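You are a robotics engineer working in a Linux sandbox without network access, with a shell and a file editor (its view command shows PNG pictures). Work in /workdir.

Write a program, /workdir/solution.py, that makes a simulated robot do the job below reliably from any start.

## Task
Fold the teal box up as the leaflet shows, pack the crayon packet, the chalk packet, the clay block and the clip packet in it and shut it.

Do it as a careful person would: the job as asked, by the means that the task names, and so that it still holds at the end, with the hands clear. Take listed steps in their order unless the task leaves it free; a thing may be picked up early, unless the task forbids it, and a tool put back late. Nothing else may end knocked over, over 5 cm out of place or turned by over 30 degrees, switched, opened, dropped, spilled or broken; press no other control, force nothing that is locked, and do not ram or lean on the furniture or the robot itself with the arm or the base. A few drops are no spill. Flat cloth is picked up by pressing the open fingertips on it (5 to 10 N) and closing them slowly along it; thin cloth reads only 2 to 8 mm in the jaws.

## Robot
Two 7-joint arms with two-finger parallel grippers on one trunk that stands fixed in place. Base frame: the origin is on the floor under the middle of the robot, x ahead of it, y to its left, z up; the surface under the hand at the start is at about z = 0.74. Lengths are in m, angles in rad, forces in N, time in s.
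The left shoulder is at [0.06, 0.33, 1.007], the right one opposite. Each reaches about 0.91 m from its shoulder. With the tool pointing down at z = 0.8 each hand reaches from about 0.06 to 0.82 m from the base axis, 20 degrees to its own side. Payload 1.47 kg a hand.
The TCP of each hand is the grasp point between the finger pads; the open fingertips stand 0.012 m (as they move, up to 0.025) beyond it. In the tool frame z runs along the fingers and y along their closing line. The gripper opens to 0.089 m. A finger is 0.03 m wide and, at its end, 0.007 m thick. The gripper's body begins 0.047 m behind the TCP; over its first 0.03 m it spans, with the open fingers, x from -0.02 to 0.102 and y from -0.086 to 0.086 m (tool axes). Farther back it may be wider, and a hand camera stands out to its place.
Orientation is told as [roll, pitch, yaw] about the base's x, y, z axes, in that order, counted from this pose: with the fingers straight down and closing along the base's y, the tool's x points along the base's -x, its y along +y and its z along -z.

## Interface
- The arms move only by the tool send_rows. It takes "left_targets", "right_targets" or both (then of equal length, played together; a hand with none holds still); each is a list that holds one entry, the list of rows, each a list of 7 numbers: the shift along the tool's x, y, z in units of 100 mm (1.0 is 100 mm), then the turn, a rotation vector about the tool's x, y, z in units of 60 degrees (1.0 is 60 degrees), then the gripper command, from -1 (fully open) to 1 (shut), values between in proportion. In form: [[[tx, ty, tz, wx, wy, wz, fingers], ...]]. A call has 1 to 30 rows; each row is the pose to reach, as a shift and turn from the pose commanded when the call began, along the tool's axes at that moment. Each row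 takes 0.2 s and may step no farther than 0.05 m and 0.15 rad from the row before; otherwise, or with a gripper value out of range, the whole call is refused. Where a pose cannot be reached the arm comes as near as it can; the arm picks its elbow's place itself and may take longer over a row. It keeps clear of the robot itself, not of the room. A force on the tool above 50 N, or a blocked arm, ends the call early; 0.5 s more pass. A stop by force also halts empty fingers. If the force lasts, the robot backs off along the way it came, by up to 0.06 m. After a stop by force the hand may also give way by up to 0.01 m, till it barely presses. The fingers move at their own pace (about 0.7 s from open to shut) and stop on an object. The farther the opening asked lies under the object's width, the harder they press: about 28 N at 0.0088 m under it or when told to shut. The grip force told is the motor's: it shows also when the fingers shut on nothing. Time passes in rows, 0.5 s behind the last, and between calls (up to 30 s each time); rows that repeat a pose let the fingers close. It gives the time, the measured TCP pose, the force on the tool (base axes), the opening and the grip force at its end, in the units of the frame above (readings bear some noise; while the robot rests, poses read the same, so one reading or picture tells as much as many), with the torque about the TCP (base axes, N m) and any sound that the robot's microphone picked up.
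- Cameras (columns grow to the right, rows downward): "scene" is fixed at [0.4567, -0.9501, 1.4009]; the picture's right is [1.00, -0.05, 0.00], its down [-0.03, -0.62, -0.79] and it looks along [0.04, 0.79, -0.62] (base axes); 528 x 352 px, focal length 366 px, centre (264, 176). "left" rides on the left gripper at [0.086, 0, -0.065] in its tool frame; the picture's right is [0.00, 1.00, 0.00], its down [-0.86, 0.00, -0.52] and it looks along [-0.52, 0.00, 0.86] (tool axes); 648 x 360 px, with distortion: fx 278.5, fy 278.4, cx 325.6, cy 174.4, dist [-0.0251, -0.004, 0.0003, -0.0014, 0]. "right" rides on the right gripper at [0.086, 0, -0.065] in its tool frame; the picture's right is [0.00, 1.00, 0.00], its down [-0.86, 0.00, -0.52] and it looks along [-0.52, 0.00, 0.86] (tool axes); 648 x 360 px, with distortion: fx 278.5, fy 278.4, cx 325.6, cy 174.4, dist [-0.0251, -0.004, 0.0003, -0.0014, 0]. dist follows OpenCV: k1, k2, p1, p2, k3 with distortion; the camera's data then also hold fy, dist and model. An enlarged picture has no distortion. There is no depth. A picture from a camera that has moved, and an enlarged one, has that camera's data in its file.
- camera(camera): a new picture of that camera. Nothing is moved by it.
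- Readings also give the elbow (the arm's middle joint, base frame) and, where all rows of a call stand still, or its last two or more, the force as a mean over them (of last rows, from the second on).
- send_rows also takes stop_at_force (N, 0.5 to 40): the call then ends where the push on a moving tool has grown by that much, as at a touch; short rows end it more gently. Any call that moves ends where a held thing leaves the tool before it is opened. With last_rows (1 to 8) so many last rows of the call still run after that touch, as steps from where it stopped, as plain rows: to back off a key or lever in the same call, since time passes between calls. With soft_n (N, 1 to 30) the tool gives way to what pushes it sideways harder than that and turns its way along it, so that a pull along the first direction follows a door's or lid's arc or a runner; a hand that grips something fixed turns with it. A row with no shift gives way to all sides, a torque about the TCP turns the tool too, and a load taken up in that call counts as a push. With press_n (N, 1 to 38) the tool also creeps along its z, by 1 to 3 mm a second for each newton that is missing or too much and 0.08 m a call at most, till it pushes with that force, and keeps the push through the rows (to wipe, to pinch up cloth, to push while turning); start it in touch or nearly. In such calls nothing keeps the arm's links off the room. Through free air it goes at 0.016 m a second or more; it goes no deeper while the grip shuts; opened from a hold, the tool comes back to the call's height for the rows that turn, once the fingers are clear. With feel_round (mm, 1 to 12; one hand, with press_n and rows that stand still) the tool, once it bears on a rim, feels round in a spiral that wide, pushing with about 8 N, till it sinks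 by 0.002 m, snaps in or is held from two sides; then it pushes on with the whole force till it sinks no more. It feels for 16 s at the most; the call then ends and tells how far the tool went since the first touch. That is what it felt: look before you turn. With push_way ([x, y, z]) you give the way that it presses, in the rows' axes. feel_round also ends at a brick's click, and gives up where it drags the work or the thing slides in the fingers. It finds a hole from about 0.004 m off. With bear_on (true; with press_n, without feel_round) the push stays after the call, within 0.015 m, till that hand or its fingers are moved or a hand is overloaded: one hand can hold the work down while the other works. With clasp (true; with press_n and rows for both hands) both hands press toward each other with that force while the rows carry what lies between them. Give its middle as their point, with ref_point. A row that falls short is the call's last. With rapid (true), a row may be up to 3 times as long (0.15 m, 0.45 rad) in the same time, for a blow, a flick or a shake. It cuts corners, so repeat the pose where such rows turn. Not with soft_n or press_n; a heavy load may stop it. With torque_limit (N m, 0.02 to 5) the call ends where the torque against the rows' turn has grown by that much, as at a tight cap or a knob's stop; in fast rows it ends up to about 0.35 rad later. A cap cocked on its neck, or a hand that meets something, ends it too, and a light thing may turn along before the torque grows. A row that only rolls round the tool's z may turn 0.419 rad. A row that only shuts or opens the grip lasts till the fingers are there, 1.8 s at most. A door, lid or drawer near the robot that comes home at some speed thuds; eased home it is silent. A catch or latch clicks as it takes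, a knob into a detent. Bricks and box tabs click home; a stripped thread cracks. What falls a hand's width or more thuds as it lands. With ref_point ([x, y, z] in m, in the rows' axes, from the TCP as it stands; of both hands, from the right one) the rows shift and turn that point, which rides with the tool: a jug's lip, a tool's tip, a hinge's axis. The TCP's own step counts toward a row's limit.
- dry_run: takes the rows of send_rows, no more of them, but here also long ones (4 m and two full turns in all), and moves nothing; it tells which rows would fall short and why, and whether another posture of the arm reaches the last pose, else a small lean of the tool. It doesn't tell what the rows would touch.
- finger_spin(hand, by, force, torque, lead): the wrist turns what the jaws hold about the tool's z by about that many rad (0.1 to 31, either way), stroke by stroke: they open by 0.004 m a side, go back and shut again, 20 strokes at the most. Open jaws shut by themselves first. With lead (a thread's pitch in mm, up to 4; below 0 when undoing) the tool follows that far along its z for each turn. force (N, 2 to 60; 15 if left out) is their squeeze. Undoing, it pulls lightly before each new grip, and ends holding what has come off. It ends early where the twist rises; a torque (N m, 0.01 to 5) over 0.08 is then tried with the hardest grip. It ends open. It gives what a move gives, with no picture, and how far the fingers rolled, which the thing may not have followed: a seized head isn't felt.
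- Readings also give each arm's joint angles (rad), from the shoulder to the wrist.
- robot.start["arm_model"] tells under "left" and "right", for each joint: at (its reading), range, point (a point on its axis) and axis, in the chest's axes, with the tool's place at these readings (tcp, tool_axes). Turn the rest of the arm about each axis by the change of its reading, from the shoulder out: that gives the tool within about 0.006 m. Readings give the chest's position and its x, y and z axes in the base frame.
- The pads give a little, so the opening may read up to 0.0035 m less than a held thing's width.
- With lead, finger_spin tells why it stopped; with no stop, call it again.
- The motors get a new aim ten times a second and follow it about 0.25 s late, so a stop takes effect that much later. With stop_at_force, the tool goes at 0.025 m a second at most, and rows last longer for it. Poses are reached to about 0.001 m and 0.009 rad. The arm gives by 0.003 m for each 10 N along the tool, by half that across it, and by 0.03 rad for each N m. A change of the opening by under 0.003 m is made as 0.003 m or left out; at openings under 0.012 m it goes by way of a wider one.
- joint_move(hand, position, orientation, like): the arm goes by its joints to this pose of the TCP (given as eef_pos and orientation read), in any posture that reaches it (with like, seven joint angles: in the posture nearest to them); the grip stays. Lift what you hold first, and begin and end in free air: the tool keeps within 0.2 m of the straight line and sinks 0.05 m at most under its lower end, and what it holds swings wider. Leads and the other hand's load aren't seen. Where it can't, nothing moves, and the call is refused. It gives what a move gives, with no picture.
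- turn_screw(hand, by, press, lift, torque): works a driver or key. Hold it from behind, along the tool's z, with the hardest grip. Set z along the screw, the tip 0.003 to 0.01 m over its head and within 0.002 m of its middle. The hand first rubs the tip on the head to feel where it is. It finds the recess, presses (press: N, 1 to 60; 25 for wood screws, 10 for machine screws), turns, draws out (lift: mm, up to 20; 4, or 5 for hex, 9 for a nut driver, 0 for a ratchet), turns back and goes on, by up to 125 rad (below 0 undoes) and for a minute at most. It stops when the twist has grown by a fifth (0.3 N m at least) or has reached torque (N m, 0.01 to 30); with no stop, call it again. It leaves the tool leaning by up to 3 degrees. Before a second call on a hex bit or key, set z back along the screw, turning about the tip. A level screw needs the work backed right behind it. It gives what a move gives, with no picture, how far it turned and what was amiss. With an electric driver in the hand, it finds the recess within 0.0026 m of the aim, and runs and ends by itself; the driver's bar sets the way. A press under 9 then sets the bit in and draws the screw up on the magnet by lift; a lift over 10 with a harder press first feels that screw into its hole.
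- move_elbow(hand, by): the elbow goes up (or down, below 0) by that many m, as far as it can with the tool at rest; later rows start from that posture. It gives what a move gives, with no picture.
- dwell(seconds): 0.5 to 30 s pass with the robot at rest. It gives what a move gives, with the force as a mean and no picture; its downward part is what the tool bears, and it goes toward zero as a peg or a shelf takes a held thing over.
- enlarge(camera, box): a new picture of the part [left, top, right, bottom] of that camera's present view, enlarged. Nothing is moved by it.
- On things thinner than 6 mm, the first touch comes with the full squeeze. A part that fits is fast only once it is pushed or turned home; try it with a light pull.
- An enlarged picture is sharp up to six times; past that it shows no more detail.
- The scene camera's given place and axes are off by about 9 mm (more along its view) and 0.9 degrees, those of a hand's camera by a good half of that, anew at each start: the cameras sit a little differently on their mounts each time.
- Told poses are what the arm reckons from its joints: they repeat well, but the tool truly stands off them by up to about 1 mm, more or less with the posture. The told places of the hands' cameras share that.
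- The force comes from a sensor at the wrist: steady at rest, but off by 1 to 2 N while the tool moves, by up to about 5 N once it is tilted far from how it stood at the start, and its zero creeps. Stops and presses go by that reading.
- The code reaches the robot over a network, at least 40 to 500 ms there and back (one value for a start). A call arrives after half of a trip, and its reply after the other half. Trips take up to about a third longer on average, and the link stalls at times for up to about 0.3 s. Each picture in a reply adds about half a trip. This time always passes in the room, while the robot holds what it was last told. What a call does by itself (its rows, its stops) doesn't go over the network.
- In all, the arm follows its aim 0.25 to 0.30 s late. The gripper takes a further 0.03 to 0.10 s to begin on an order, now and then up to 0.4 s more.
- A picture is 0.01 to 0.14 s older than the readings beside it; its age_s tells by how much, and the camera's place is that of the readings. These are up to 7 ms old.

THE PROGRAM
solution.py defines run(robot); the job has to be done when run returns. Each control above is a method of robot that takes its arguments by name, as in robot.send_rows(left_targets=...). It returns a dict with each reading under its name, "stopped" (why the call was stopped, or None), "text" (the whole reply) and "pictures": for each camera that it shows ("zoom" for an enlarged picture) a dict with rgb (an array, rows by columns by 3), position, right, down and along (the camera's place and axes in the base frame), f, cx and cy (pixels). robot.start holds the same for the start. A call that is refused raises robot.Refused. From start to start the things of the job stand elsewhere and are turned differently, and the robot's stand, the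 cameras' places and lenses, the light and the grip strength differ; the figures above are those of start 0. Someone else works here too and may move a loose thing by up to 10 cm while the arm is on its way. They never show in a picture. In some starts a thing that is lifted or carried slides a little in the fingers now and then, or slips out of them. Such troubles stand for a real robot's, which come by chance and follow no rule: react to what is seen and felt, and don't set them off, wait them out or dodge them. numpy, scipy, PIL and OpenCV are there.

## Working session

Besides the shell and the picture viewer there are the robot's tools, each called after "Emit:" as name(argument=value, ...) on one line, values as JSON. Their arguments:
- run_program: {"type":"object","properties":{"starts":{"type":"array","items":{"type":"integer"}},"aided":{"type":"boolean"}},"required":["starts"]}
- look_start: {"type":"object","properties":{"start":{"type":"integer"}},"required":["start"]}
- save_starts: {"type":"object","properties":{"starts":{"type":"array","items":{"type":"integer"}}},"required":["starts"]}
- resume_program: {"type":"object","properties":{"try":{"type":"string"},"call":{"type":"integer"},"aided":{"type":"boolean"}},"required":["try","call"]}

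Start 0 reads:
time_s: 0.0
left_eef_pos: [0.4882, 0.2164, 0.9797]
left_orientation: [0.0, 0.0, 0.0]
left_contact_force: [0.0, 0.0, 0.0]
left_torque: [0.0, 0.0, 0.0]
left_gripper_width: 0.0887
left_grip_force: 0.1
left_joint angles: [1.689, -0.414, -1.274, 2.091, -0.424, 1.21, -2.543]
left_elbow: [0.1218, 0.4271, 1.281]
right_eef_pos: [0.4297, -0.1722, 1.0069]
right_orientation: [-0.002, 0.0, 0.0]
right_contact_force: [0.0, 0.0, 0.0]
right_torque: [0.0, 0.0, 0.0]
right_gripper_width: 0.0887
right_grip_force: 0.0
right_joint angles: [1.438, -0.428, -0.892, 2.175, -0.347, 1.265, -2.44]
right_elbow: [0.0891, -0.4259, 1.287]
chest position: [-0.0002, 0.0001, 1.0071]
chest axes: [[1.0, 0.0004, 0.0], [-0.0004, 1.0, 0.0], [0.0, 0.0, 1.0]]
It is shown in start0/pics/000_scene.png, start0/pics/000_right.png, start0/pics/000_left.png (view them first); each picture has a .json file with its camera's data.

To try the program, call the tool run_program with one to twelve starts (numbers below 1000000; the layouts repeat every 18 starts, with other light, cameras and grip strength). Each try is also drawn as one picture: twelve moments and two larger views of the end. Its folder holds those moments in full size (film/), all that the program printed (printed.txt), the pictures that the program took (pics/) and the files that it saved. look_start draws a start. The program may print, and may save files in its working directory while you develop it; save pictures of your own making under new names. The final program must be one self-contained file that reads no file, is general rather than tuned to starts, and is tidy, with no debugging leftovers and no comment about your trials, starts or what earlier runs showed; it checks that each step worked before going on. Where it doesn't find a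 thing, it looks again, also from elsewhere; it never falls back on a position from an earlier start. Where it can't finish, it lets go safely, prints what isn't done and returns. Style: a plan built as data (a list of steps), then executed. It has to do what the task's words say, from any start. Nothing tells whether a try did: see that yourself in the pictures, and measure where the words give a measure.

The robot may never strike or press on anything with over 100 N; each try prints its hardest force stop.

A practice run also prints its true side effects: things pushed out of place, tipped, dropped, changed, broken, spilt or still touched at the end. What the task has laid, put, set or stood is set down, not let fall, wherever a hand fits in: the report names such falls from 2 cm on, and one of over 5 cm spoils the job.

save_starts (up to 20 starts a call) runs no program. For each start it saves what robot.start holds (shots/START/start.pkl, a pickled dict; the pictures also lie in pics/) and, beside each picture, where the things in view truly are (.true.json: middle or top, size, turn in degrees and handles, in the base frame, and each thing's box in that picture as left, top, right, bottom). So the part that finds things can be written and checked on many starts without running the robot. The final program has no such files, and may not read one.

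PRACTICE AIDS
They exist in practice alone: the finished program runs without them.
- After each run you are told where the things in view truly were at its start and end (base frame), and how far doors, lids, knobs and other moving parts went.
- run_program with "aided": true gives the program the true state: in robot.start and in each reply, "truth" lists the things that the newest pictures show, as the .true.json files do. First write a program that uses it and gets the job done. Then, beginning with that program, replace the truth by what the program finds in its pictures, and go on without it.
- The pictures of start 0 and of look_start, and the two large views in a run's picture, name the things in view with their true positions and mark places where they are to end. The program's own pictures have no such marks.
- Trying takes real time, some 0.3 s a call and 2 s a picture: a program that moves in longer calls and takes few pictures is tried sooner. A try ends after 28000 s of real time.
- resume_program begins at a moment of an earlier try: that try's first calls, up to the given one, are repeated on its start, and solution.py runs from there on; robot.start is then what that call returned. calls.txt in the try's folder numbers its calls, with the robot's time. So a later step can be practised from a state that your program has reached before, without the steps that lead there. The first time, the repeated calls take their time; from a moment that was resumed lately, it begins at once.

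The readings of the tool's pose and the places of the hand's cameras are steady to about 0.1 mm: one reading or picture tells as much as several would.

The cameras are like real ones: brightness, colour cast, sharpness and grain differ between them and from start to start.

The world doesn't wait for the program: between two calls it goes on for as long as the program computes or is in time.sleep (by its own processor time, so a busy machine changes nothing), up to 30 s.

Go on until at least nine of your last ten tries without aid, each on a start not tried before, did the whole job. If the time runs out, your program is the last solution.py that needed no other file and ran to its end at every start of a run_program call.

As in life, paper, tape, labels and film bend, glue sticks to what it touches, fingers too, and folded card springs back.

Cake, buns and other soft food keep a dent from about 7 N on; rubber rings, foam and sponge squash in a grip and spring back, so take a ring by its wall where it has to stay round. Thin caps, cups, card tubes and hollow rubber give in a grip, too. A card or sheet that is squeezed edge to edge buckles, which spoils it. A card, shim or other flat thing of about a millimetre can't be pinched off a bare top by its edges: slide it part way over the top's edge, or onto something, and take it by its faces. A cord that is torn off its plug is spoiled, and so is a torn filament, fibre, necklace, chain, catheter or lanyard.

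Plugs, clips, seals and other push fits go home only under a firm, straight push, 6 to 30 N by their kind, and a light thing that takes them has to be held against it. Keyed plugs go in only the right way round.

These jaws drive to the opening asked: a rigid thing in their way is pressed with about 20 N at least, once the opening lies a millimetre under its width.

```bash
cd /workdir; ls -laR . | head -50; cat start0/pics/*.json; nproc; python3 -c "import sys,numpy,scipy,cv2;print(sys.version,numpy.__version__,scipy.__version__,cv2.__version__)"
```

```text
.:
total 16
drwxr-xr-x  4 agent agent 4096 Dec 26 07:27 .
drwxr-xr-x 22 root  root  4096 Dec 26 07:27 ..
drwxr-xr-x  2 agent agent 4096 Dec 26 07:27 pics
drwxr-xr-x  3 agent agent 4096 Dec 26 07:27 start0

./pics:
total 8
drwxr-xr-x 2 agent agent 4096 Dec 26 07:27 .
drwxr-xr-x 4 agent agent 4096 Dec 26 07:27 ..

./start0:
total 12
drwxr-xr-x 3 agent agent 4096 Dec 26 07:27 .
drwxr-xr-x 4 agent agent 4096 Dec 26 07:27 ..
drwxr-xr-x 2 agent agent 4096 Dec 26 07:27 pics

./start0/pics:
total 968
drwxr-xr-x 2 agent agent   4096 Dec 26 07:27 .
drwxr-xr-x 3 agent agent   4096 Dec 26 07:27 ..
-rw-r--r-- 1 agent agent    271 Jan  1  1970 000_left.json
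-rw-r--r-- 1 agent agent 345421 Jan  1  1970 000_left.png
-rw-r--r-- 1 agent agent    276 Jan  1  1970 000_right.json
-rw-r--r-- 1 agent agent 306072 Jan  1  1970 000_right.png
-rw-r--r-- 1 agent agent    199 Jan  1  1970 000_scene.json
-rw-r--r-- 1 agent agent 312061 Jan  1  1970 000_scene.png
{"position": [0.4014, 0.216, 1.0453], "right": [-0.0002, 1.0, -0.0001], "down": [0.8559, 0.0002, 0.5171], "along": [0.5171, 0.0, -0.8559], "f": 278.5, "cx": 325.6, "cy": 174.4, "fy": 278.4, "dist": [-0.0251, -0.004, 0.0003, -0.0014, 0], "model": "radial", "age_s": 0.119}{"position": [0.3441, -0.1733, 1.0714], "right": [-0.0001, 1.0, -0.0012], "down": [0.8563, 0.0007, 0.5165], "along": [0.5165, -0.001, -0.8563], "f": 278.5, "cx": 325.6, "cy": 174.4, "fy": 278.4, "dist": [-0.0251, -0.004, 0.0003, -0.0014, 0], "model": "radial", "age_s": 0.135}{"position": [0.4567, -0.9501, 1.4009], "right": [0.9989, -0.0462, 0.0], "down": [-0.0285, -0.6174, -0.7861], "along": [0.0363, 0.7853, -0.6181], "f": 365.8, "cx": 264.0, "cy": 176.0, "age_s": 0.134}2
3.13.15 (main, Aug  5 2026, 12:25:43) [GCC 15.3.0] 2.3.5 1.16.1 4.12.0
```

View /workdir/start0/pics/000_scene.png

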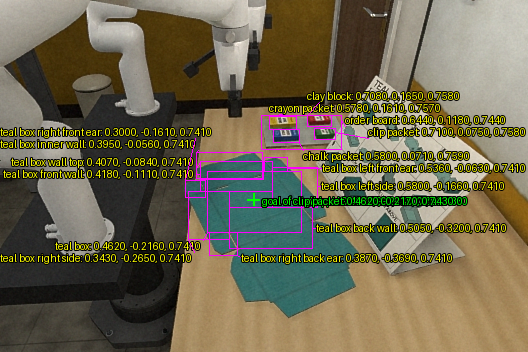

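View /workdir/start0/pics/000_right.png

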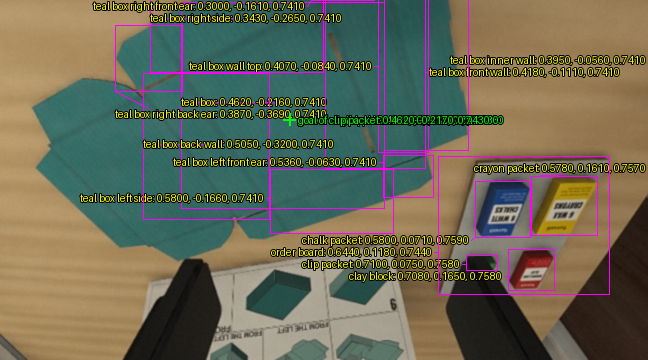

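View /workdir/start0/pics/000_left.png

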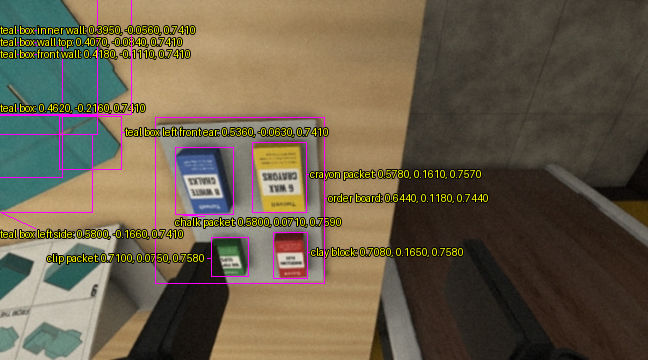

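Emit:
save_starts(starts=[0,1,2,3,4,5,6,7,8,9,10,11,12,13,14,15,16,17])

```text
shots/0: start.pkl, pics/000_scene.true.json, pics/000_right.true.json, pics/000_left.true.json
shots/1: start.pkl, pics/000_scene.true.json, pics/000_right.true.json, pics/000_left.true.json
shots/2: start.pkl, pics/000_scene.true.json, pics/000_right.true.json, pics/000_left.true.json
shots/3: start.pkl, pics/000_scene.true.json, pics/000_right.true.json, pics/000_left.true.json
shots/4: start.pkl, pics/000_scene.true.json, pics/000_right.true.json, pics/000_left.true.json
shots/5: start.pkl, pics/000_scene.true.json, pics/000_right.true.json, pics/000_left.true.json
shots/6: start.pkl, pics/000_scene.true.json, pics/000_right.true.json, pics/000_left.true.json
shots/7: start.pkl, pics/000_scene.true.json, pics/000_right.true.json, pics/000_left.true.json
shots/8: start.pkl, pics/000_scene.true.json, pics/000_right.true.json, pics/000_left.true.json
shots/9: start.pkl, pics/000_scene.true.json, pics/000_right.true.json, pics/000_left.true.json
shots/10: start.pkl, pics/000_scene.true.json, pics/000_right.true.json, pics/000_left.true.json
shots/11: start.pkl, pics/000_scene.true.json, pics/000_right.true.json, pics/000_left.true.json
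shots/12: start.pkl, pics/000_scene.true.json, pics/000_right.true.json, pics/000_left.true.json
shots/13: start.pkl, pics/000_scene.true.json, pics/000_right.true.json, pics/000_left.true.json
shots/14: start.pkl, pics/000_scene.true.json, pics/000_right.true.json, pics/000_left.true.json
shots/15: start.pkl, pics/000_scene.true.json, pics/000_right.true.json, pics/000_left.true.json
shots/16: start.pkl, pics/000_scene.true.json, pics/000_right.true.json, pics/000_left.true.json
shots/17: start.pkl, pics/000_scene.true.json, pics/000_right.true.json, pics/000_left.true.json
```

```bash
cd /workdir; ls shots/0 shots/0/pics; cat shots/0/pics/000_scene.true.json; python3 -c "
import pickle
s=pickle.load(open('shots/0/start.pkl','rb'))
for k,v in s.items():
    if k=='pictures':
        for c,p in v.items(): print(c,{a:(b if a!='rgb' else b.shape) for a,b in p.items()})
    else: print(k,repr(v))
"
```

```text
shots/0:
pics
start.pkl

shots/0/pics:
000_left.json
000_left.png
000_left.true.json
000_right.json
000_right.png
000_right.true.json
000_scene.json
000_scene.png
000_scene.true.json
{"time_s": 0.0, "things": [{"name": "teal box", "centre": [0.462, -0.216, 0.741], "size": [0.203, 0.173, 0.003], "yaw": -157.0, "tilt": 0, "foot_top_z": [0.74, 0.743], "box": [207, 171, 301, 232]}, {"name": "crayon packet", "centre": [0.578, 0.161, 0.757], "size": [0.052, 0.09, 0.016], "yaw": -88.0, "tilt": 0, "foot_top_z": [0.749, 0.765], "box": [269, 116, 296, 129]}, {"name": "teal box inside", "top": [0.462, -0.217, 0.743], "size": [0.176, 0.136], "yaw": -157.0}, {"name": "chalk packet", "centre": [0.58, 0.071, 0.759], "size": [0.044, 0.082, 0.02], "yaw": -88.0, "tilt": 0, "foot_top_z": [0.749, 0.769], "box": [273, 129, 299, 142]}, {"name": "clay block", "centre": [0.708, 0.165, 0.758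], "size": [0.04, 0.075, 0.018], "yaw": -88.0, "tilt": 0, "foot_top_z": [0.749, 0.767], "box": [307, 115, 331, 126]}, {"name": "clip packet", "centre": [0.71, 0.075, 0.758], "size": [0.04, 0.06, 0.018], "yaw": -88.0, "tilt": 0, "foot_top_z": [0.749, 0.767], "box": [314, 128, 335, 139]}, {"name": "teal box front wall", "centre": [0.418, -0.111, 0.741], "moves": "turns", "axis": [0.92, 0.38, 0.0], "pivot": [0.428, -0.136, 0.741], "now": -0.0, "shut_open": [90.0, 0.0], "box": [200, 161, 272, 191]}, {"name": "teal box wall top", "centre": [0.407, -0.084, 0.741], "moves": "turns", "axis": [0.92, 0.38, 0.0], "pivot": [0.408, -0.087, 0.741], "now": -0.0, "shut_open": [90.0, 0.0], "box": [200, 161, 263, 179]}, {"name": "teal box inner wall", "centre": [0.395, -0.056, 0.741], "handles": [[0.388, -0.04, 0.741]], "moves": "turns", "axis": [0.92, 0.38, 0.0], "pivot": [0.405, -0.081, 0.741], "now": -0.0, "shut_open": [90.0, 0.0], "box": [196, 152, 262, 178]}, {"name": "teal box right side", "centre": [0.343, -0.265, 0.741], "moves": "turns", "axis": [-0.38, 0.92, 0.0], "pivot": [0.368, -0.255, 0.741], "now": 0.0, "shut_open": [90.0, 0.0], "box": [188, 191, 229, 239]}, {"name": "teal box right front ear", "centre": [0.3, -0.161, 0.741], "handles": [[0.295, -0.138, 0.741]], "moves": "turns", "axis": [0.92, 0.38, 0.0], "pivot": [0.311, -0.188, 0.741], "now": -0.0, "shut_open": [90.0, 0.0], "box": [185, 180, 205, 197]}, {"name": "order board", "centre": [0.644, 0.118, 0.744], "size": [0.18, 0.27, 0.009], "yaw": -88.0, "tilt": 0, "foot_top_z": [0.74, 0.749], "box": [261, 115, 341, 149]}, {"name": "teal box left side", "centre": [0.58, -0.166, 0.741], "moves": "turns", "axis": [0.38, -0.92, 0.0], "pivot": [0.555, -0.177, 0.741], "now": 0.0, "shut_open": [90.0, 0.0], "box": [272, 167, 317,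 207]}, {"name": "teal box left front ear", "centre": [0.536, -0.063, 0.741], "handles": [[0.518, -0.046, 0.741]], "moves": "turns", "axis": [0.92, 0.38, 0.0], "pivot": [0.548, -0.089, 0.741], "now": -0.0, "shut_open": [90.0, 0.0], "box": [264, 157, 287, 171]}, {"name": "teal box back wall", "centre": [0.505, -0.32, 0.741], "moves": "turns", "axis": [-0.92, -0.38, 0.0], "pivot": [0.495, -0.296, 0.741], "now": -0.0, "shut_open": [90.0, 0.0], "box": [229, 207, 312, 248]}, {"name": "teal box right back ear", "centre": [0.387, -0.369, 0.741], "handles": [[0.399, -0.388, 0.741]], "moves": "turns", "axis": [-0.92, -0.38, 0.0], "pivot": [0.375, -0.342, 0.741], "now": 0.0, "shut_open": [90.0, 0.0], "box": [209, 232, 237, 255]}]}stopped None
text 'time_s: 0.0\nleft_eef_pos: [0.4882, 0.2164, 0.9797]\nleft_orientation: [0.0, 0.0, 0.0]\nleft_contact_force: [0.0, 0.0, 0.0]\nleft_torque: [0.0, 0.0, 0.0]\nleft_gripper_width: 0.0887\nleft_grip_force: 0.1\nleft_joint angles: [1.689, -0.414, -1.274, 2.091, -0.424, 1.21, -2.543]\nleft_elbow: [0.1218, 0.4271, 1.281]\nright_eef_pos: [0.4297, -0.1722, 1.0069]\nright_orientation: [-0.002, 0.0, 0.0]\nright_contact_force: [0.0, 0.0, 0.0]\nright_torque: [0.0, 0.0, 0.0]\nright_gripper_width: 0.0887\nright_grip_force: 0.0\nright_joint angles: [1.438, -0.428, -0.892, 2.175, -0.347, 1.265, -2.44]\nright_elbow: [0.0891, -0.4259, 1.287]\nchest position: [-0.0002, 0.0001, 1.0071]\nchest axes: [[1.0, 0.0004, 0.0], [-0.0004, 1.0, 0.0], [0.0, 0.0, 1.0]]'
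time_s 0.0
left_eef_pos [0.4882, 0.2164, 0.9797]
left_orientation [0.0, 0.0, 0.0]
left_contact_force [0.0, 0.0, 0.0]
left_torque [0.0, 0.0, 0.0]
left_gripper_width 0.0887
left_grip_force 0.1
left_joint angles [1.689, -0.414, -1.274, 2.091, -0.424, 1.21, -2.543]
left_elbow [0.1218, 0.4271, 1.281]
right_eef_pos [0.4297, -0.1722, 1.0069]
right_orientation [-0.002, 0.0, 0.0]
right_contact_force [0.0, 0.0, 0.0]
right_torque [0.0, 0.0, 0.0]
right_gripper_width 0.0887
right_grip_force 0.0
right_joint angles [1.438, -0.428, -0.892, 2.175, -0.347, 1.265, -2.44]
right_elbow [0.0891, -0.4259, 1.287]
chest position [-0.0002, 0.0001, 1.0071]
chest axes [[1.0, 0.0004, 0.0], [-0.0004, 1.0, 0.0], [0.0, 0.0, 1.0]]
scene {'position': array([ 0.4567, -0.9501,  1.4009]), 'right': array([ 0.9989, -0.0462,  0.    ]), 'down': array([-0.0285, -0.6174, -0.7861]), 'along': array([ 0.0363,  0.7853, -0.6181]), 'f': 365.8, 'cx': 264.0, 'cy': 176.0, 'age_s': 0.134, 'rgb': (352, 528, 3)}
right {'position': array([ 0.3441, -0.1733,  1.0714]), 'right': array([-1.0e-04,  1.0e+00, -1.2e-03]), 'down': array([8.563e-01, 7.000e-04, 5.165e-01]), 'along': array([ 0.5165, -0.001 , -0.8563]), 'f': 278.5, 'cx': 325.6, 'cy': 174.4, 'fy': 278.4, 'dist': array([-0.0251, -0.004 ,  0.0003, -0.0014,  0.    ]), 'model': 'radial', 'age_s': 0.135, 'rgb': (360, 648, 3)}
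left {'position': array([0.4014, 0.216 , 1.0453]), 'right': array([-2.e-04,  1.e+00, -1.e-04]), 'down': array([8.559e-01, 2.000e-04, 5.171e-01]), 'along': array([ 0.5171,  0.    , -0.8559]), 'f': 278.5, 'cx': 325.6, 'cy': 174.4, 'fy': 278.4, 'dist': array([-0.0251, -0.004 ,  0.0003, -0.0014,  0.    ]), 'model': 'radial', 'age_s': 0.119, 'rgb': (360, 648, 3)}
arm_model {'left': {'at': [1.68878, -0.41382, -1.27426, 2.09143, -0.42377, 1.20899, -2.54312], 'range': [[-3.05433, 3.05433], [-2.02458, 2.05949], [-3.05433, 3.05433], [-0.05236, 3.15905], [-3.05433, 3.05433], [-1.65806, 3.10669], [-3.05433, 3.05433]], 'point': [[0.06, 0.33, 0.0], [0.06, 0.33, 0.0], [0.0739, 0.447, 0.2683], [0.1221, 0.4271, 0.2744], [0.4254, 0.259, 0.2194], [0.4254, 0.259, 0.2194], [0.4883, 0.2162, 0.1225]], 'axis': [[0.0, 0.0, -1.0], [0.993, -0.1177, 0.0], [-0.0473, -0.3993, -0.9156], [0.3932, 0.8352, -0.3845], [-0.773, 0.5268, 0.3536], [0.5632, 0.8263, 0.0002], [-0.0005, 0.0001, 1.0]], 'slides': [False, False, False, False, False, False, False], 'tcp': [0.4883, 0.2162, -0.0273], 'tool_axes': [[-1.0, -0.0003, -0.0005], [-0.0003, 1.0, -0.0001], [0.0005, -0.0001, -1.0]]}, 'right': {'at': [1.43902, -0.42848, -0.89151, 2.17398, -0.3468, 1.26606, -2.43945], 'range': [[-3.05433, 3.05433], [-2.02458, 2.05949], [-3.05433, 3.05433], [-0.05236, 3.15905], [-3.05433, 3.05433], [-1.65806, 3.10669], [-3.05433, 3.05433]], 'point': [[0.06, -0.33, 0.0], [0.06, -0.33, 0.0], [0.044, -0.4507, 0.2665], [0.0884, -0.4263, 0.2802], [0.3715, -0.2212, 0.2466], [0.3715, -0.2212, 0.2466], [0.4295, -0.1722, 0.1496]], 'axis': [[0.0, 0.0, 1.0], [-0.9913, 0.1314, 0.0], [-0.0546, -0.4118, 0.9096], [-0.5298, 0.7841, 0.3232], [0.728, 0.616, -0.301], [-0.6462, 0.7632, -0.001], [-0.0002, -0.0014, -1.0]], 'slides': [False, False, False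, False, False, False, False], 'tcp': [0.4295, -0.1724, -0.0002], 'tool_axes': [[-1.0, -0.0004, 0.0002], [-0.0004, 1.0, -0.0014], [-0.0002, -0.0014, -1.0]]}}
```

```bash
cd /workdir; mkdir -p v; python3 -c "
from PIL import Image
for cam in ['scene']:
  for k in range(2):
    W=Image.new('RGB',(528*3,352*3))
    for i in range(9):
        W.paste(Image.open(f'shots/{k*9+i}/pics/000_{cam}.png'),((i%3)*528,(i//3)*352))
    W.save(f'v/m_{cam}{k}.png')
"
```

```text
(no output)
```

View /workdir/v/m_scene0.png

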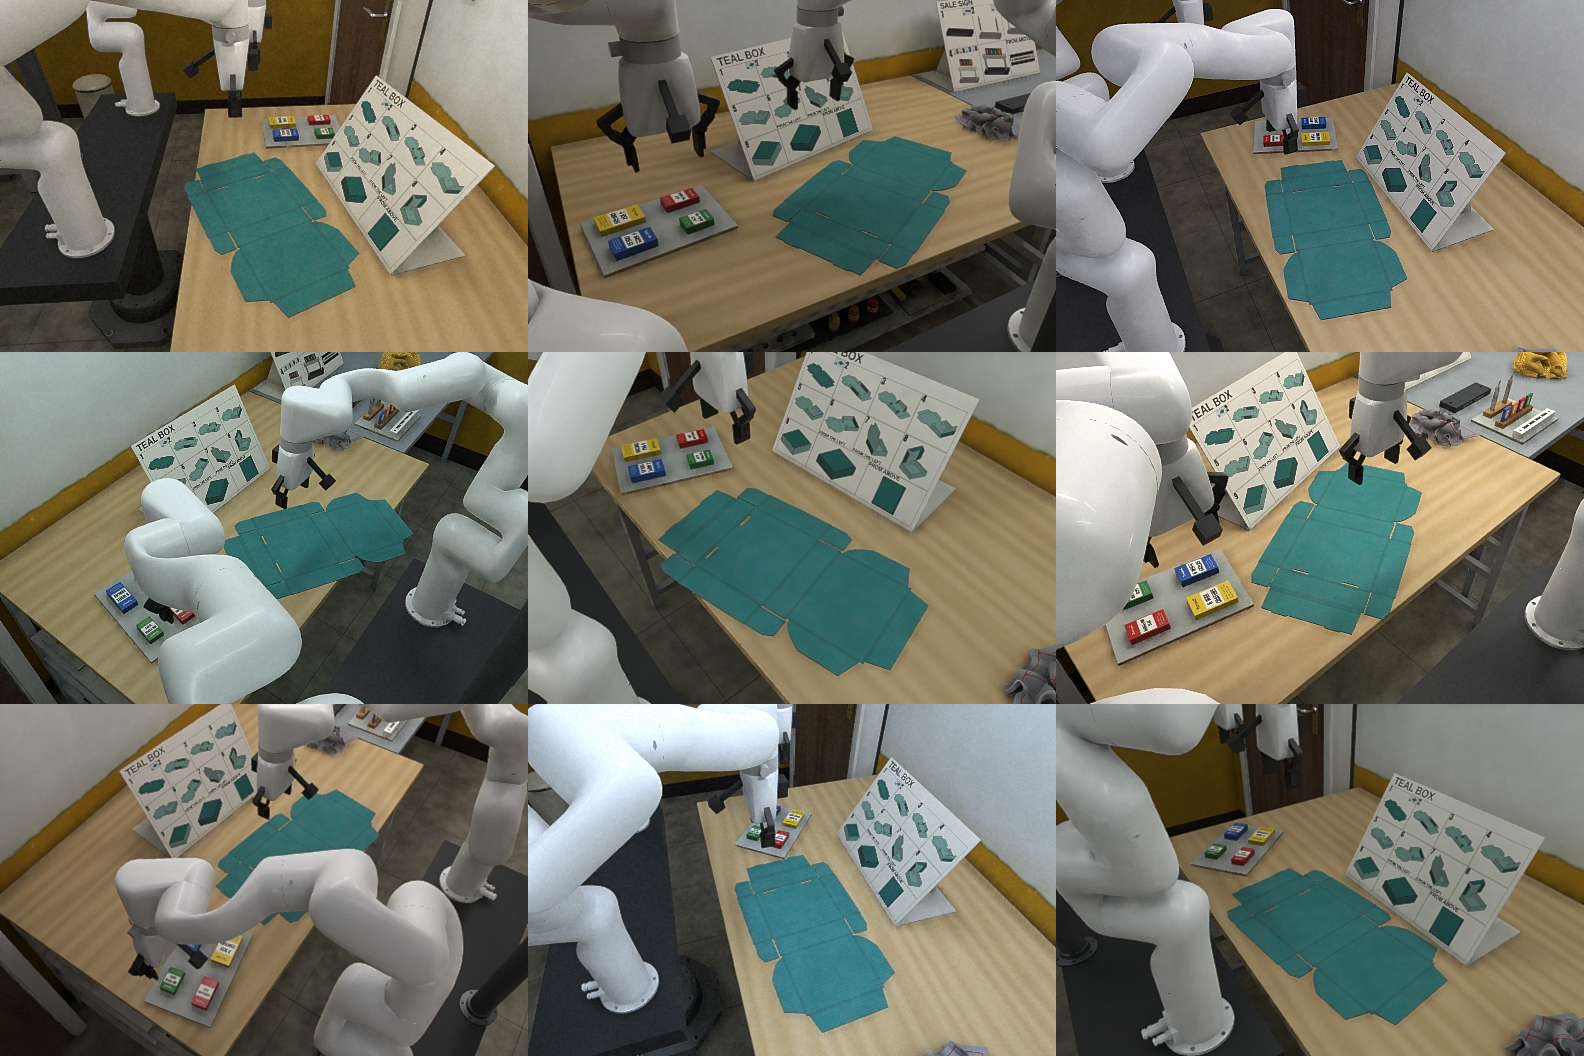

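View /workdir/v/m_scene1.png

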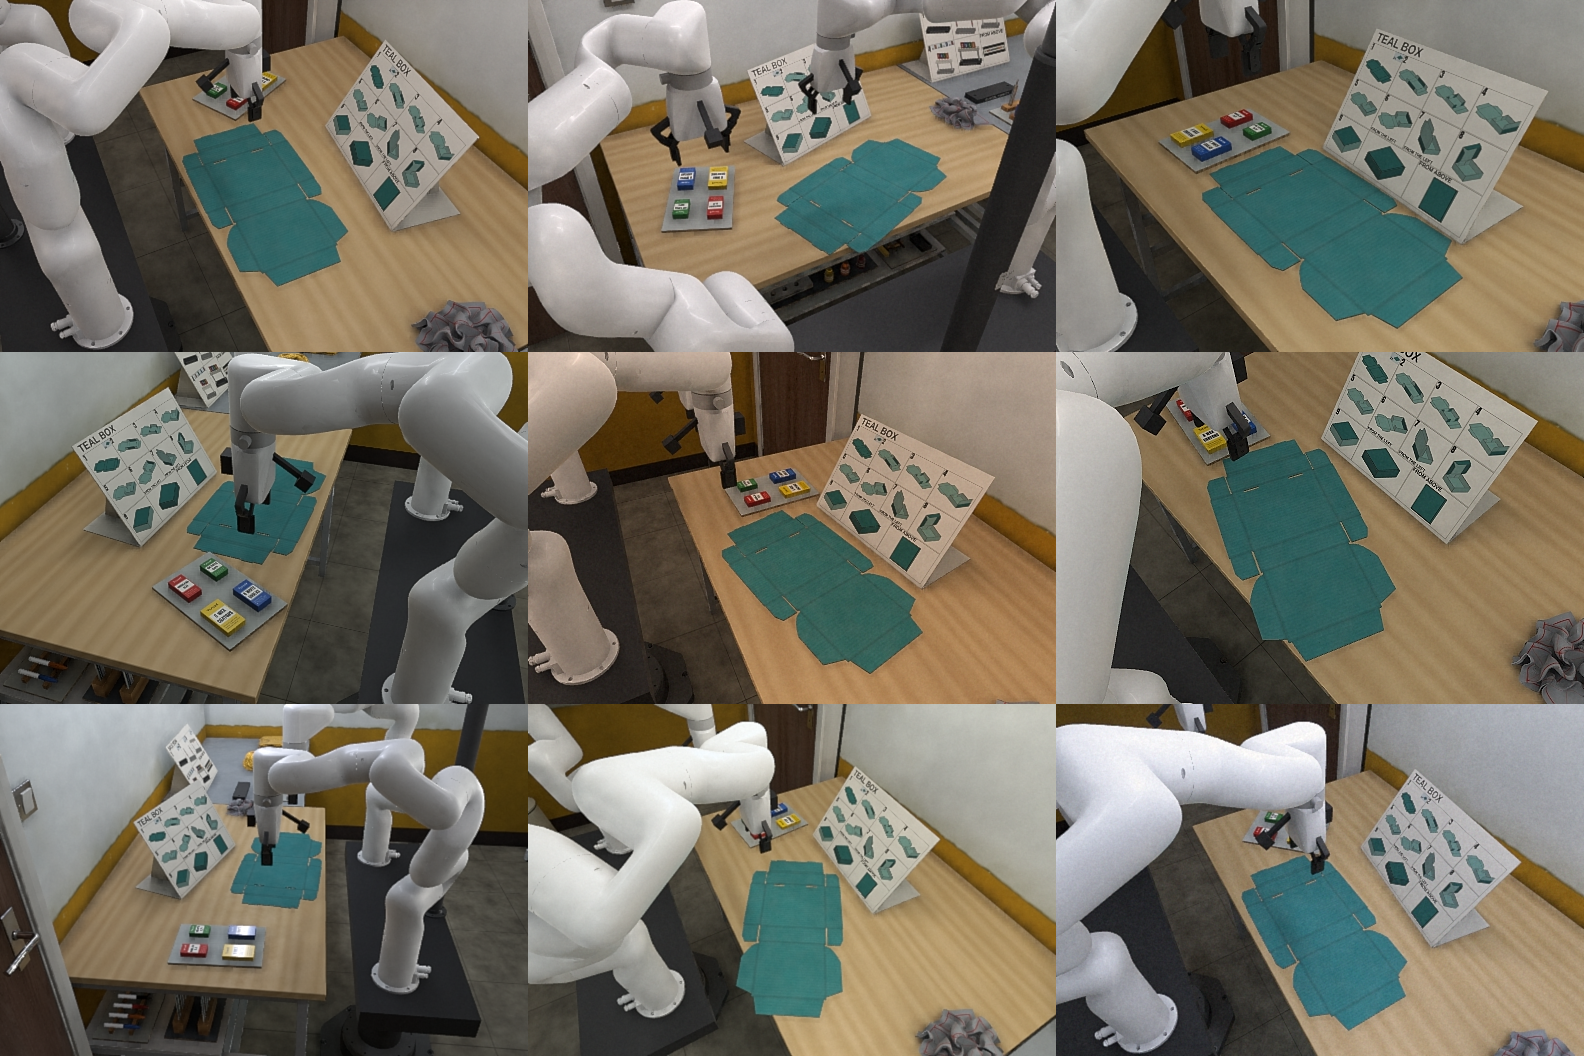

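```bash
cd /workdir; python3 -c "
import json,pickle
names=set()
for s in range(18):
    T={}
    for c in ['scene','left','right']:
        for t in json.load(open(f'shots/{s}/pics/000_{c}.true.json'))['things']:
            T[t['name']]=t; names.add(t['name'])
    st=pickle.load(open(f'shots/{s}/start.pkl','rb'))
    print(s,'chest',st['chest position'],st['chest axes'][0],'L',st['left_eef_pos'],'R',st['right_eef_pos'], 'scene',st['pictures']['scene']['position'])
    for n in ['teal box','order board','crayon packet','chalk packet','clay block','clip packet']:
        if n in T: print('   ',n,T[n]['centre'],T[n]['size'],T[n]['yaw'])
print(names)
"
```

```text
0 chest [-0.0002, 0.0001, 1.0071] [1.0, 0.0004, 0.0] L [0.4882, 0.2164, 0.9797] R [0.4297, -0.1722, 1.0069] scene [ 0.4567 -0.9501  1.4009]
    teal box [0.462, -0.216, 0.741] [0.203, 0.173, 0.003] -157.0
    order board [0.644, 0.118, 0.744] [0.18, 0.27, 0.009] -88.0
    crayon packet [0.578, 0.161, 0.757] [0.052, 0.09, 0.016] -88.0
    chalk packet [0.58, 0.071, 0.759] [0.044, 0.082, 0.02] -88.0
    clay block [0.708, 0.165, 0.758] [0.04, 0.075, 0.018] -88.0
    clip packet [0.71, 0.075, 0.758] [0.04, 0.06, 0.018] -88.0
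1 chest [0.0001, -0.0, 1.007] [1.0, 0.0004, 0.0] L [0.441, 0.1401, 1.0063] R [0.5808, -0.1926, 0.9798] scene [-0.2089  0.2709  1.3731]
    teal box [0.495, -0.277, 0.741] [0.203, 0.173, 0.003] -152.0
    order board [0.623, 0.141, 0.744] [0.18, 0.27, 0.009] -175.0
    crayon packet [0.661, 0.21, 0.757] [0.052, 0.09, 0.016] -175.0
    chalk packet [0.572, 0.202, 0.759] [0.044, 0.082, 0.02] -175.0
    clay block [0.674, 0.081, 0.758] [0.04, 0.075, 0.018] -175.0
    clip packet [0.584, 0.072, 0.758] [0.04, 0.06, 0.018] -175.0
2 chest [-0.0002, -0.0001, 1.0071] [1.0, 0.0, 0.0] L [0.364, 0.2853, 1.0825] R [0.4462, -0.1232, 1.0297] scene [ 0.1494 -0.9619  1.6568]
    teal box [0.564, -0.101, 0.741] [0.203, 0.173, 0.003] 166.0
    crayon packet [0.672, 0.186, 0.757] [0.052, 0.09, 0.016] 69.0
    chalk packet [0.705, 0.27, 0.759] [0.044, 0.082, 0.02] 69.0
    clay block [0.551, 0.234, 0.758] [0.04, 0.075, 0.018] 69.0
    clip packet [0.584, 0.318, 0.758] [0.04, 0.06, 0.018] 69.0
3 chest [-0.0001, 0.0001, 1.0069] [1.0, 0.0004, 0.0] L [0.4326, 0.1642, 1.021] R [0.459, -0.2557, 0.981] scene [-0.0097  0.5359  1.8046]
    teal box [0.457, -0.299, 0.741] [0.203, 0.173, 0.003] 148.0
    crayon packet [0.696, 0.048, 0.757] [0.052, 0.09, 0.016] 79.0
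    chalk packet [0.713, 0.137, 0.759] [0.044, 0.082, 0.02] 79.0
    clay block [0.569, 0.073, 0.758] [0.04, 0.075, 0.018] 79.0
    clip packet [0.586, 0.162, 0.758] [0.04, 0.06, 0.018] 79.0
4 chest [0.0, -0.0, 1.0071] [1.0, 0.0004, 0.0] L [0.4219, 0.1908, 1.0825] R [0.4538, -0.0921, 1.0247] scene [ 0.0834 -0.7123  1.5327]
    teal box [0.454, -0.167, 0.741] [0.203, 0.173, 0.003] -165.0
    order board [0.468, 0.216, 0.744] [0.18, 0.27, 0.009] -109.0
    crayon packet [0.422, 0.279, 0.757] [0.052, 0.09, 0.016] -109.0
    chalk packet [0.392, 0.194, 0.759] [0.044, 0.082, 0.02] -109.0
    clay block [0.545, 0.237, 0.758] [0.04, 0.075, 0.018] -109.0
    clip packet [0.515, 0.152, 0.758] [0.04, 0.06, 0.018] -109.0
5 chest [-0.0, 0.0001, 1.007] [1.0, 0.0004, 0.0] L [0.4466, 0.213, 1.0462] R [0.4306, -0.1704, 0.9982] scene [-0.029   0.3856  1.5081]
    teal box [0.49, -0.139, 0.741] [0.203, 0.173, 0.003] -152.0
    crayon packet [0.552, 0.147, 0.757] [0.052, 0.09, 0.016] -12.0
    chalk packet [0.64, 0.128, 0.759] [0.044, 0.082, 0.02] -12.0
    clay block [0.578, 0.274, 0.758] [0.04, 0.075, 0.018] -12.0
    clip packet [0.666, 0.256, 0.758] [0.04, 0.06, 0.018] -12.0
6 chest [-0.0, 0.0, 1.0071] [1.0, 0.0004, 0.0] L [0.5067, 0.3791, 0.9934] R [0.5325, -0.0668, 1.0405] scene [0.0806 0.6424 1.9037]
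    teal box [0.522, -0.118, 0.741] [0.203, 0.173, 0.003] 171.0
    order board [0.528, 0.284, 0.744] [0.18, 0.27, 0.009] 12.0
    crayon packet [0.498, 0.211, 0.757] [0.052, 0.09, 0.016] 12.0
    chalk packet [0.586, 0.23, 0.759] [0.044, 0.082, 0.02] 12.0
    clay block [0.471, 0.339, 0.758] [0.04, 0.075, 0.018] 12.0
    clip packet [0.559, 0.357, 0.758] [0.04, 0.06, 0.018] 12.0
7 chest [-0.0002, 0.0002, 1.0069] [1.0, 0.0004, 0.0] L [0.5894, 0.238, 0.9763] R [0.4207, -0.1927, 1.0144] scene [ 0.2875 -0.8237  1.4931]
    teal box [0.507, -0.209, 0.741] [0.203, 0.173, 0.003] -177.0
    order board [0.543, 0.151, 0.744] [0.18, 0.27, 0.009] 141.0
    crayon packet [0.619, 0.173, 0.757] [0.052, 0.09, 0.016] 141.0
    chalk packet [0.549, 0.23, 0.759] [0.044, 0.082, 0.02] 141.0
    clay block [0.537, 0.072, 0.758] [0.04, 0.075, 0.018] 141.0
    clip packet [0.467, 0.129, 0.758] [0.04, 0.06, 0.018] 141.0
8 chest [0.0, 0.0001, 1.007] [1.0, 0.0, 0.0] L [0.4246, 0.2759, 1.0436] R [0.3818, -0.0904, 1.0726] scene [-0.0117 -0.8496  1.3975]
    teal box [0.392, -0.173, 0.741] [0.203, 0.173, 0.003] -172.0
    order board [0.387, 0.219, 0.744] [0.18, 0.27, 0.009] 129.0
    crayon packet [0.466, 0.224, 0.757] [0.052, 0.09, 0.016] 129.0
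    chalk packet [0.41, 0.294, 0.759] [0.044, 0.082, 0.02] 129.0
    clay block [0.365, 0.143, 0.758] [0.04, 0.075, 0.018] 129.0
    clip packet [0.308, 0.213, 0.758] [0.04, 0.06, 0.018] 129.0
9 chest [0.0001, -0.0001, 1.0069] [1.0, 0.0004, 0.0] L [0.4685, 0.3959, 0.986] R [0.4988, -0.0987, 1.0029] scene [ 0.1534 -0.9239  1.6646]
    teal box [0.515, -0.069, 0.741] [0.203, 0.173, 0.003] 179.0
    order board [0.649, 0.301, 0.744] [0.18, 0.27, 0.009] 118.0
    crayon packet [0.727, 0.292, 0.757] [0.052, 0.09, 0.016] 118.0
    chalk packet [0.686, 0.371, 0.759] [0.044, 0.082, 0.02] 118.0
    clay block [0.612, 0.231, 0.758] [0.04, 0.075, 0.018] 118.0
    clip packet [0.57, 0.311, 0.758] [0.04, 0.06, 0.018] 118.0
10 chest [-0.0001, -0.0, 1.0072] [1.0, 0.0004, 0.0] L [0.3846, 0.2568, 1.0751] R [0.4963, -0.1035, 1.0324] scene [-0.3907  0.4536  1.6206]
    teal box [0.45, -0.154, 0.741] [0.203, 0.173, 0.003] -161.0
    crayon packet [0.69, 0.14, 0.757] [0.052, 0.09, 0.016] 66.0
    chalk packet [0.726, 0.223, 0.759] [0.044, 0.082, 0.02] 66.0
    clay block [0.57, 0.193, 0.758] [0.04, 0.075, 0.018] 66.0
    clip packet [0.606, 0.275, 0.758] [0.04, 0.06, 0.018] 66.0
11 chest [-0.0002, -0.0001, 1.007] [1.0, 0.0004, 0.0] L [0.4387, 0.1473, 1.0416] R [0.3855, -0.256, 1.0603] scene [ 0.0104 -0.9041  1.3433]
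    teal box [0.49, -0.276, 0.741] [0.203, 0.173, 0.003] 180.0
    order board [0.504, 0.036, 0.744] [0.18, 0.27, 0.009] -88.0
    crayon packet [0.437, 0.079, 0.757] [0.052, 0.09, 0.016] -88.0
    chalk packet [0.441, -0.011, 0.759] [0.044, 0.082, 0.02] -88.0
    clay block [0.567, 0.084, 0.758] [0.04, 0.075, 0.018] -88.0
    clip packet [0.571, -0.006, 0.758] [0.04, 0.06, 0.018] -88.0
12 chest [-0.0, -0.0002, 1.007] [1.0, 0.0004, 0.0] L [0.4063, 0.2215, 1.029] R [0.5605, -0.2263, 0.99] scene [0.1749 0.9213 1.557 ]
    teal box [0.533, -0.158, 0.741] [0.203, 0.173, 0.003] 177.0
    order board [0.511, 0.183, 0.744] [0.18, 0.27, 0.009] -117.0
    crayon packet [0.473, 0.253, 0.757] [0.052, 0.09, 0.016] -117.0
    chalk packet [0.433, 0.172, 0.759] [0.044, 0.082, 0.02] -117.0
    clay block [0.589, 0.194, 0.758] [0.04, 0.075, 0.018] -117.0
    clip packet [0.549, 0.114, 0.758] [0.04, 0.06, 0.018] -117.0
13 chest [0.0002, 0.0001, 1.007] [1.0, 0.0004, 0.0] L [0.4446, 0.1309, 0.9966] R [0.4196, -0.195, 1.011] scene [ 0.2449 -0.896   1.4248]
    teal box [0.571, -0.254, 0.741] [0.203, 0.173, 0.003] -169.0
    order board [0.636, 0.069, 0.744] [0.18, 0.27, 0.009] 91.0
    crayon packet [0.702, 0.025, 0.757] [0.052, 0.09, 0.016] 91.0
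    chalk packet [0.701, 0.115, 0.759] [0.044, 0.082, 0.02] 91.0
    clay block [0.572, 0.024, 0.758] [0.04, 0.075, 0.018] 91.0
    clip packet [0.571, 0.114, 0.758] [0.04, 0.06, 0.018] 91.0
14 chest [-0.0, 0.0002, 1.007] [1.0, 0.0, 0.0] L [0.4757, 0.4293, 0.9823] R [0.381, -0.0898, 1.0642] scene [ 0.1632 -0.5585  1.5469]
    teal box [0.499, -0.067, 0.741] [0.203, 0.173, 0.003] 160.0
    order board [0.546, 0.279, 0.744] [0.18, 0.27, 0.009] -8.0
    crayon packet [0.492, 0.221, 0.757] [0.052, 0.09, 0.016] -8.0
    chalk packet [0.581, 0.208, 0.759] [0.044, 0.082, 0.02] -8.0
    clay block [0.511, 0.349, 0.758] [0.04, 0.075, 0.018] -8.0
    clip packet [0.6, 0.336, 0.758] [0.04, 0.06, 0.018] -8.0
15 chest [0.0, -0.0002, 1.007] [1.0, 0.0004, 0.0] L [0.4205, 0.1932, 1.041] R [0.3708, -0.127, 1.0783] scene [0.3106 1.347  1.693 ]
    teal box [0.421, -0.174, 0.741] [0.203, 0.173, 0.003] 176.0
    order board [0.565, 0.243, 0.744] [0.18, 0.27, 0.009] -88.0
    crayon packet [0.499, 0.286, 0.757] [0.052, 0.09, 0.016] -88.0
    chalk packet [0.502, 0.196, 0.759] [0.044, 0.082, 0.02] -88.0
    clay block [0.629, 0.29, 0.758] [0.04, 0.075, 0.018] -88.0
    clip packet [0.632, 0.2, 0.758] [0.04, 0.06, 0.018] -88.0
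16 chest [0.0, 0.0, 1.0069] [1.0, 0.0004, 0.0] L [0.4212, 0.192, 1.0158] R [0.4301, -0.1709, 1.0104] scene [ 0.2116 -0.7544  1.5453]
    teal box [0.508, -0.237, 0.741] [0.203, 0.173, 0.003] 149.0
    order board [0.612, 0.177, 0.744] [0.18, 0.27, 0.009] 95.0
    crayon packet [0.68, 0.138, 0.757] [0.052, 0.09, 0.016] 95.0
    chalk packet [0.672, 0.228, 0.759] [0.044, 0.082, 0.02] 95.0
    clay block [0.551, 0.127, 0.758] [0.04, 0.075, 0.018] 95.0
    clip packet [0.543, 0.216, 0.758] [0.04, 0.06, 0.018] 95.0
17 chest [0.0, -0.0002, 1.007] [1.0, 0.0004, 0.0] L [0.4216, 0.1909, 1.0756] R [0.5021, -0.2684, 0.9924] scene [ 0.2354 -0.7529  1.511 ]
    teal box [0.523, -0.226, 0.741] [0.203, 0.173, 0.003] 178.0
    crayon packet [0.645, 0.026, 0.757] [0.052, 0.09, 0.016] 45.0
    chalk packet [0.708, 0.09, 0.759] [0.044, 0.082, 0.02] 45.0
    clay block [0.552, 0.117, 0.758] [0.04, 0.075, 0.018] 45.0
    clip packet [0.615, 0.181, 0.758] [0.04, 0.06, 0.018] 45.0
{'teal box left lid wing', 'teal box inner wall', 'teal box right back ear', 'order board', 'chalk packet', 'teal box right lid wing', 'teal box left front ear', 'teal box wall top', 'teal box', 'teal box back wall', 'box leaflet', 'teal box right side', 'teal box left side', 'teal box inside', 'teal box front wall', 'teal box lid', 'teal box left back ear', 'crayon packet', 'teal box right front ear', 'clip packet', 'clay block'}
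```

```bash
cd /workdir; cat > solution.py <<'E'
import numpy as np
from PIL import Image
def run(robot):
    r=robot.enlarge(camera='scene',box=[230,0,470,190])
    print(r['text'])
    for i,b in enumerate([[250,0,340,60],[320,0,410,60],[370,30,460,90],[245,35,335,95],[300,50,390,110],[340,70,430,130],[240,65,330,125],[300,100,390,160]]):
        r=robot.enlarge(camera='scene',box=b)
    print({k:(v if k!='rgb' else v.shape) for k,v in r['pictures']['zoom'].items()})
    print(robot.start.get('truth'))
    print([a for a in dir(robot) if not a.startswith('_')])
E
```

```text
(no output)
```

Emit:
run_program(starts=[4], aided=true)

```text
start 4: the program ran to its end; ended at 4 s after 9 calls; force stops 0; side effects: none; picture: runs/002_start4/film.png
truly, at the start (base frame, m): teal box middle [0.454, -0.167, 0.741], turned -165.0 degrees; crayon packet middle [0.422, 0.279, 0.757], turned -109.0 degrees; teal box inside top [0.454, -0.169, 0.743], turned -165.0 degrees; chalk packet middle [0.392, 0.194, 0.759], turned -109.0 degrees; clay block middle [0.545, 0.237, 0.758], turned -109.0 degrees; clip packet middle [0.515, 0.152, 0.758], turned -109.0 degrees; teal box front wall middle [0.424, -0.058, 0.741], turned to -0.0 degrees (shut 90.0, open 0.0); teal box wall top middle [0.416, -0.029, 0.741], turned to -0.0 degrees (shut 90.0, open 0.0); teal box inner wall middle [0.408, -0.001, 0.741], turned to -0.0 degrees (shut 90.0, open 0.0); teal box left front ear middle [0.547, -0.025, 0.741], turned to -0.0 degrees (shut 90.0, open 0.0); teal box left side middle [0.578, -0.133, 0.741], turned to 0.0 degrees (shut 90.0, open 0.0); teal box right front ear middle [0.301, -0.093, 0.741], turned to -0.0 degrees (shut 90.0, open 0.0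); teal box right side middle [0.33, -0.201, 0.741], turned to 0.0 degrees (shut 90.0, open 0.0); teal box back wall middle [0.484, -0.276, 0.741], turned to -0.0 degrees (shut 90.0, open 0.0); order board middle [0.468, 0.216, 0.744], turned -109.0 degrees; teal box left back ear middle [0.607, -0.241, 0.741], turned to 0.0 degrees (shut 90.0, open 0.0)
truly, at the end (base frame, m): teal box middle [0.454, -0.167, 0.741], turned -165.0 degrees; crayon packet middle [0.422, 0.279, 0.757], turned -109.0 degrees; teal box inside top [0.454, -0.169, 0.743], turned -165.0 degrees; chalk packet middle [0.392, 0.194, 0.759], turned -109.0 degrees; clay block middle [0.545, 0.237, 0.758], turned -109.0 degrees; clip packet middle [0.515, 0.152, 0.758], turned -109.0 degrees; teal box front wall middle [0.424, -0.058, 0.741], turned to -0.0 degrees (shut 90.0, open 0.0); teal box wall top middle [0.416, -0.029, 0.741], turned to -0.0 degrees (shut 90.0, open 0.0); teal box inner wall middle [0.408, -0.001, 0.741], turned to -0.0 degrees (shut 90.0, open 0.0); teal box left front ear middle [0.547, -0.025, 0.741], turned to -0.0 degrees (shut 90.0, open 0.0); teal box left side middle [0.578, -0.133, 0.741], turned to 0.0 degrees (shut 90.0, open 0.0); teal box right front ear middle [0.301, -0.093, 0.741], turned to -0.0 degrees (shut 90.0, open 0.0); teal box right side middle [0.33, -0.201, 0.741], turned to 0.0 degrees (shut 90.0, open 0.0); teal box back wall middle [0.484, -0.276, 0.741], turned to -0.0 degrees (shut 90.0, open 0.0); order board middle [0.468, 0.216, 0.744], turned -109.0 degrees; teal box left back ear middle [0.607, -0.241, 0.741], turned to 0.0 degrees (shut 90.0, open 0.0)
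truly, parts that move: teal box front wall turns from 90 (shut) to 0 (open) degrees: -0 at the start, -0 to -0 on the way, -0 at the end; teal box wall top turns from 90 (shut) to 0 (open) degrees: -0 at the start, -0 to -0 on the way, -0 at the end; teal box inner wall turns from 90 (shut) to 0 (open) degrees: -0 at the start, -0 to -0 on the way, -0 at the end; teal box left front ear turns from 90 (shut) to 0 (open) degrees: -0 at the start, -0 to -0 on the way, -0 at the end; teal box left side turns from 90 (shut) to 0 (open) degrees: 0 at the start, 0 to 0 on the way, 0 at the end; teal box right front ear turns from 90 (shut) to 0 (open) degrees: -0 at the start, -0 to -0 on the way, -0 at the end; teal box right side turns from 90 (shut) to 0 (open) degrees: 0 at the start, 0 to 0 on the way, 0 at the end; teal box back wall turns from 90 (shut) to 0 (open) degrees: -0 at the start, -0 to -0 on the way, -0 at the end
name': 'teal box inside', 'top': [0.454, -0.169, 0.743], 'size': [0.176, 0.136], 'yaw': -165.0}, {'name': 'chalk packet', 'centre': [0.392, 0.194, 0.759], 'size': [0.044, 0.082, 0.02], 'yaw': -109.0, 'tilt': 0, 'foot_top_z': [0.749, 0.769]}, {'name': 'clay block', 'centre': [0.545, 0.237, 0.758], 'size': [0.04, 0.075, 0.018], 'yaw': -109.0, 'tilt': 0, 'foot_top_z': [0.749, 0.767]}, {'name': 'clip packet', 'centre': [0.515, 0.152, 0.758], 'size': [0.04, 0.06, 0.018], 'yaw': -109.0, 'tilt': 0, 'foot_top_z': [0.749, 0.767]}, {'name': 'teal box front wall', 'centre': [0.424, -0.058, 0.741], 'moves': 'turns', 'axis': [0.96, 0.27, 0.0], 'pivot': [0.431, -0.084, 0.741], 'now': -0.0, 'shut_open': [90.0, 0.0]}, {'name': 'teal box wall top', 'centre': [0.416, -0.029, 0.741], 'moves': 'turns', 'axis': [0.96, 0.27, 0.0], 'pivot': [0.417, -0.033, 0.741], 'now':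 -0.0, 'shut_open': [90.0, 0.0]}, {'name': 'teal box inner wall', 'centre': [0.408, -0.001, 0.741], 'handles': [[0.403, 0.017, 0.741]], 'moves': 'turns', 'axis': [0.96, 0.27, 0.0], 'pivot': [0.415, -0.026, 0.741], 'now': -0.0, 'shut_open': [90.0, 0.0]}, {'name': 'teal box left front ear', 'centre': [0.547, -0.025, 0.741], 'handles': [[0.531, -0.005, 0.741]], 'moves': 'turns', 'axis': [0.96, 0.27, 0.0], 'pivot': [0.556, -0.053, 0.741], 'now': -0.0, 'shut_open': [90.0, 0.0]}, {'name': 'teal box left side', 'centre': [0.578, -0.133, 0.741], 'moves': 'turns', 'axis': [0.27, -0.96, 0.0], 'pivot': [0.552, -0.14, 0.741], 'now': 0.0, 'shut_open': [90.0, 0.0]}, {'name': 'teal box right front ear', 'centre': [0.301, -0.093, 0.741], 'handles': [[0.299, -0.07, 0.741]], 'moves': 'turns', 'axis': [0.96, 0.27, 0.0], 'pivot': [0.308, -0.121, 0.741], 'now': -0.0, 'shut_open': [90.0, 0.0]}, {'name': 'teal box right side', 'centre': [0.33, -0.201, 0.741], 'moves': 'turns', 'axis': [-0.27, 0.96, 0.0], 'pivot': [0.356, -0.194, 0.741], 'now': 0.0, 'shut_open': [90.0, 0.0]}, {'name': 'teal box back wall', 'centre': [0.484, -0.276, 0.741], 'moves': 'turns', 'axis': [-0.96, -0.27, 0.0], 'pivot': [0.477, -0.251, 0.741], 'now': -0.0, 'shut_open': [90.0, 0.0]}, {'name': 'order board', 'centre': [0.468, 0.216, 0.744], 'size': [0.18, 0.27, 0.009], 'yaw': -109.0, 'tilt': 0, 'foot_top_z': [0.74, 0.749]}, {'name': 'teal box left back ear', 'centre': [0.607, -0.241, 0.741], 'handles': [[0.603, -0.266, 0.741]], 'moves': 'turns', 'axis': [-0.96, -0.27, 0.0], 'pivot': [0.6, -0.213, 0.741], 'now': 0.0, 'shut_open': [90.0, 0.0]}]
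['Refused', 'start']
```

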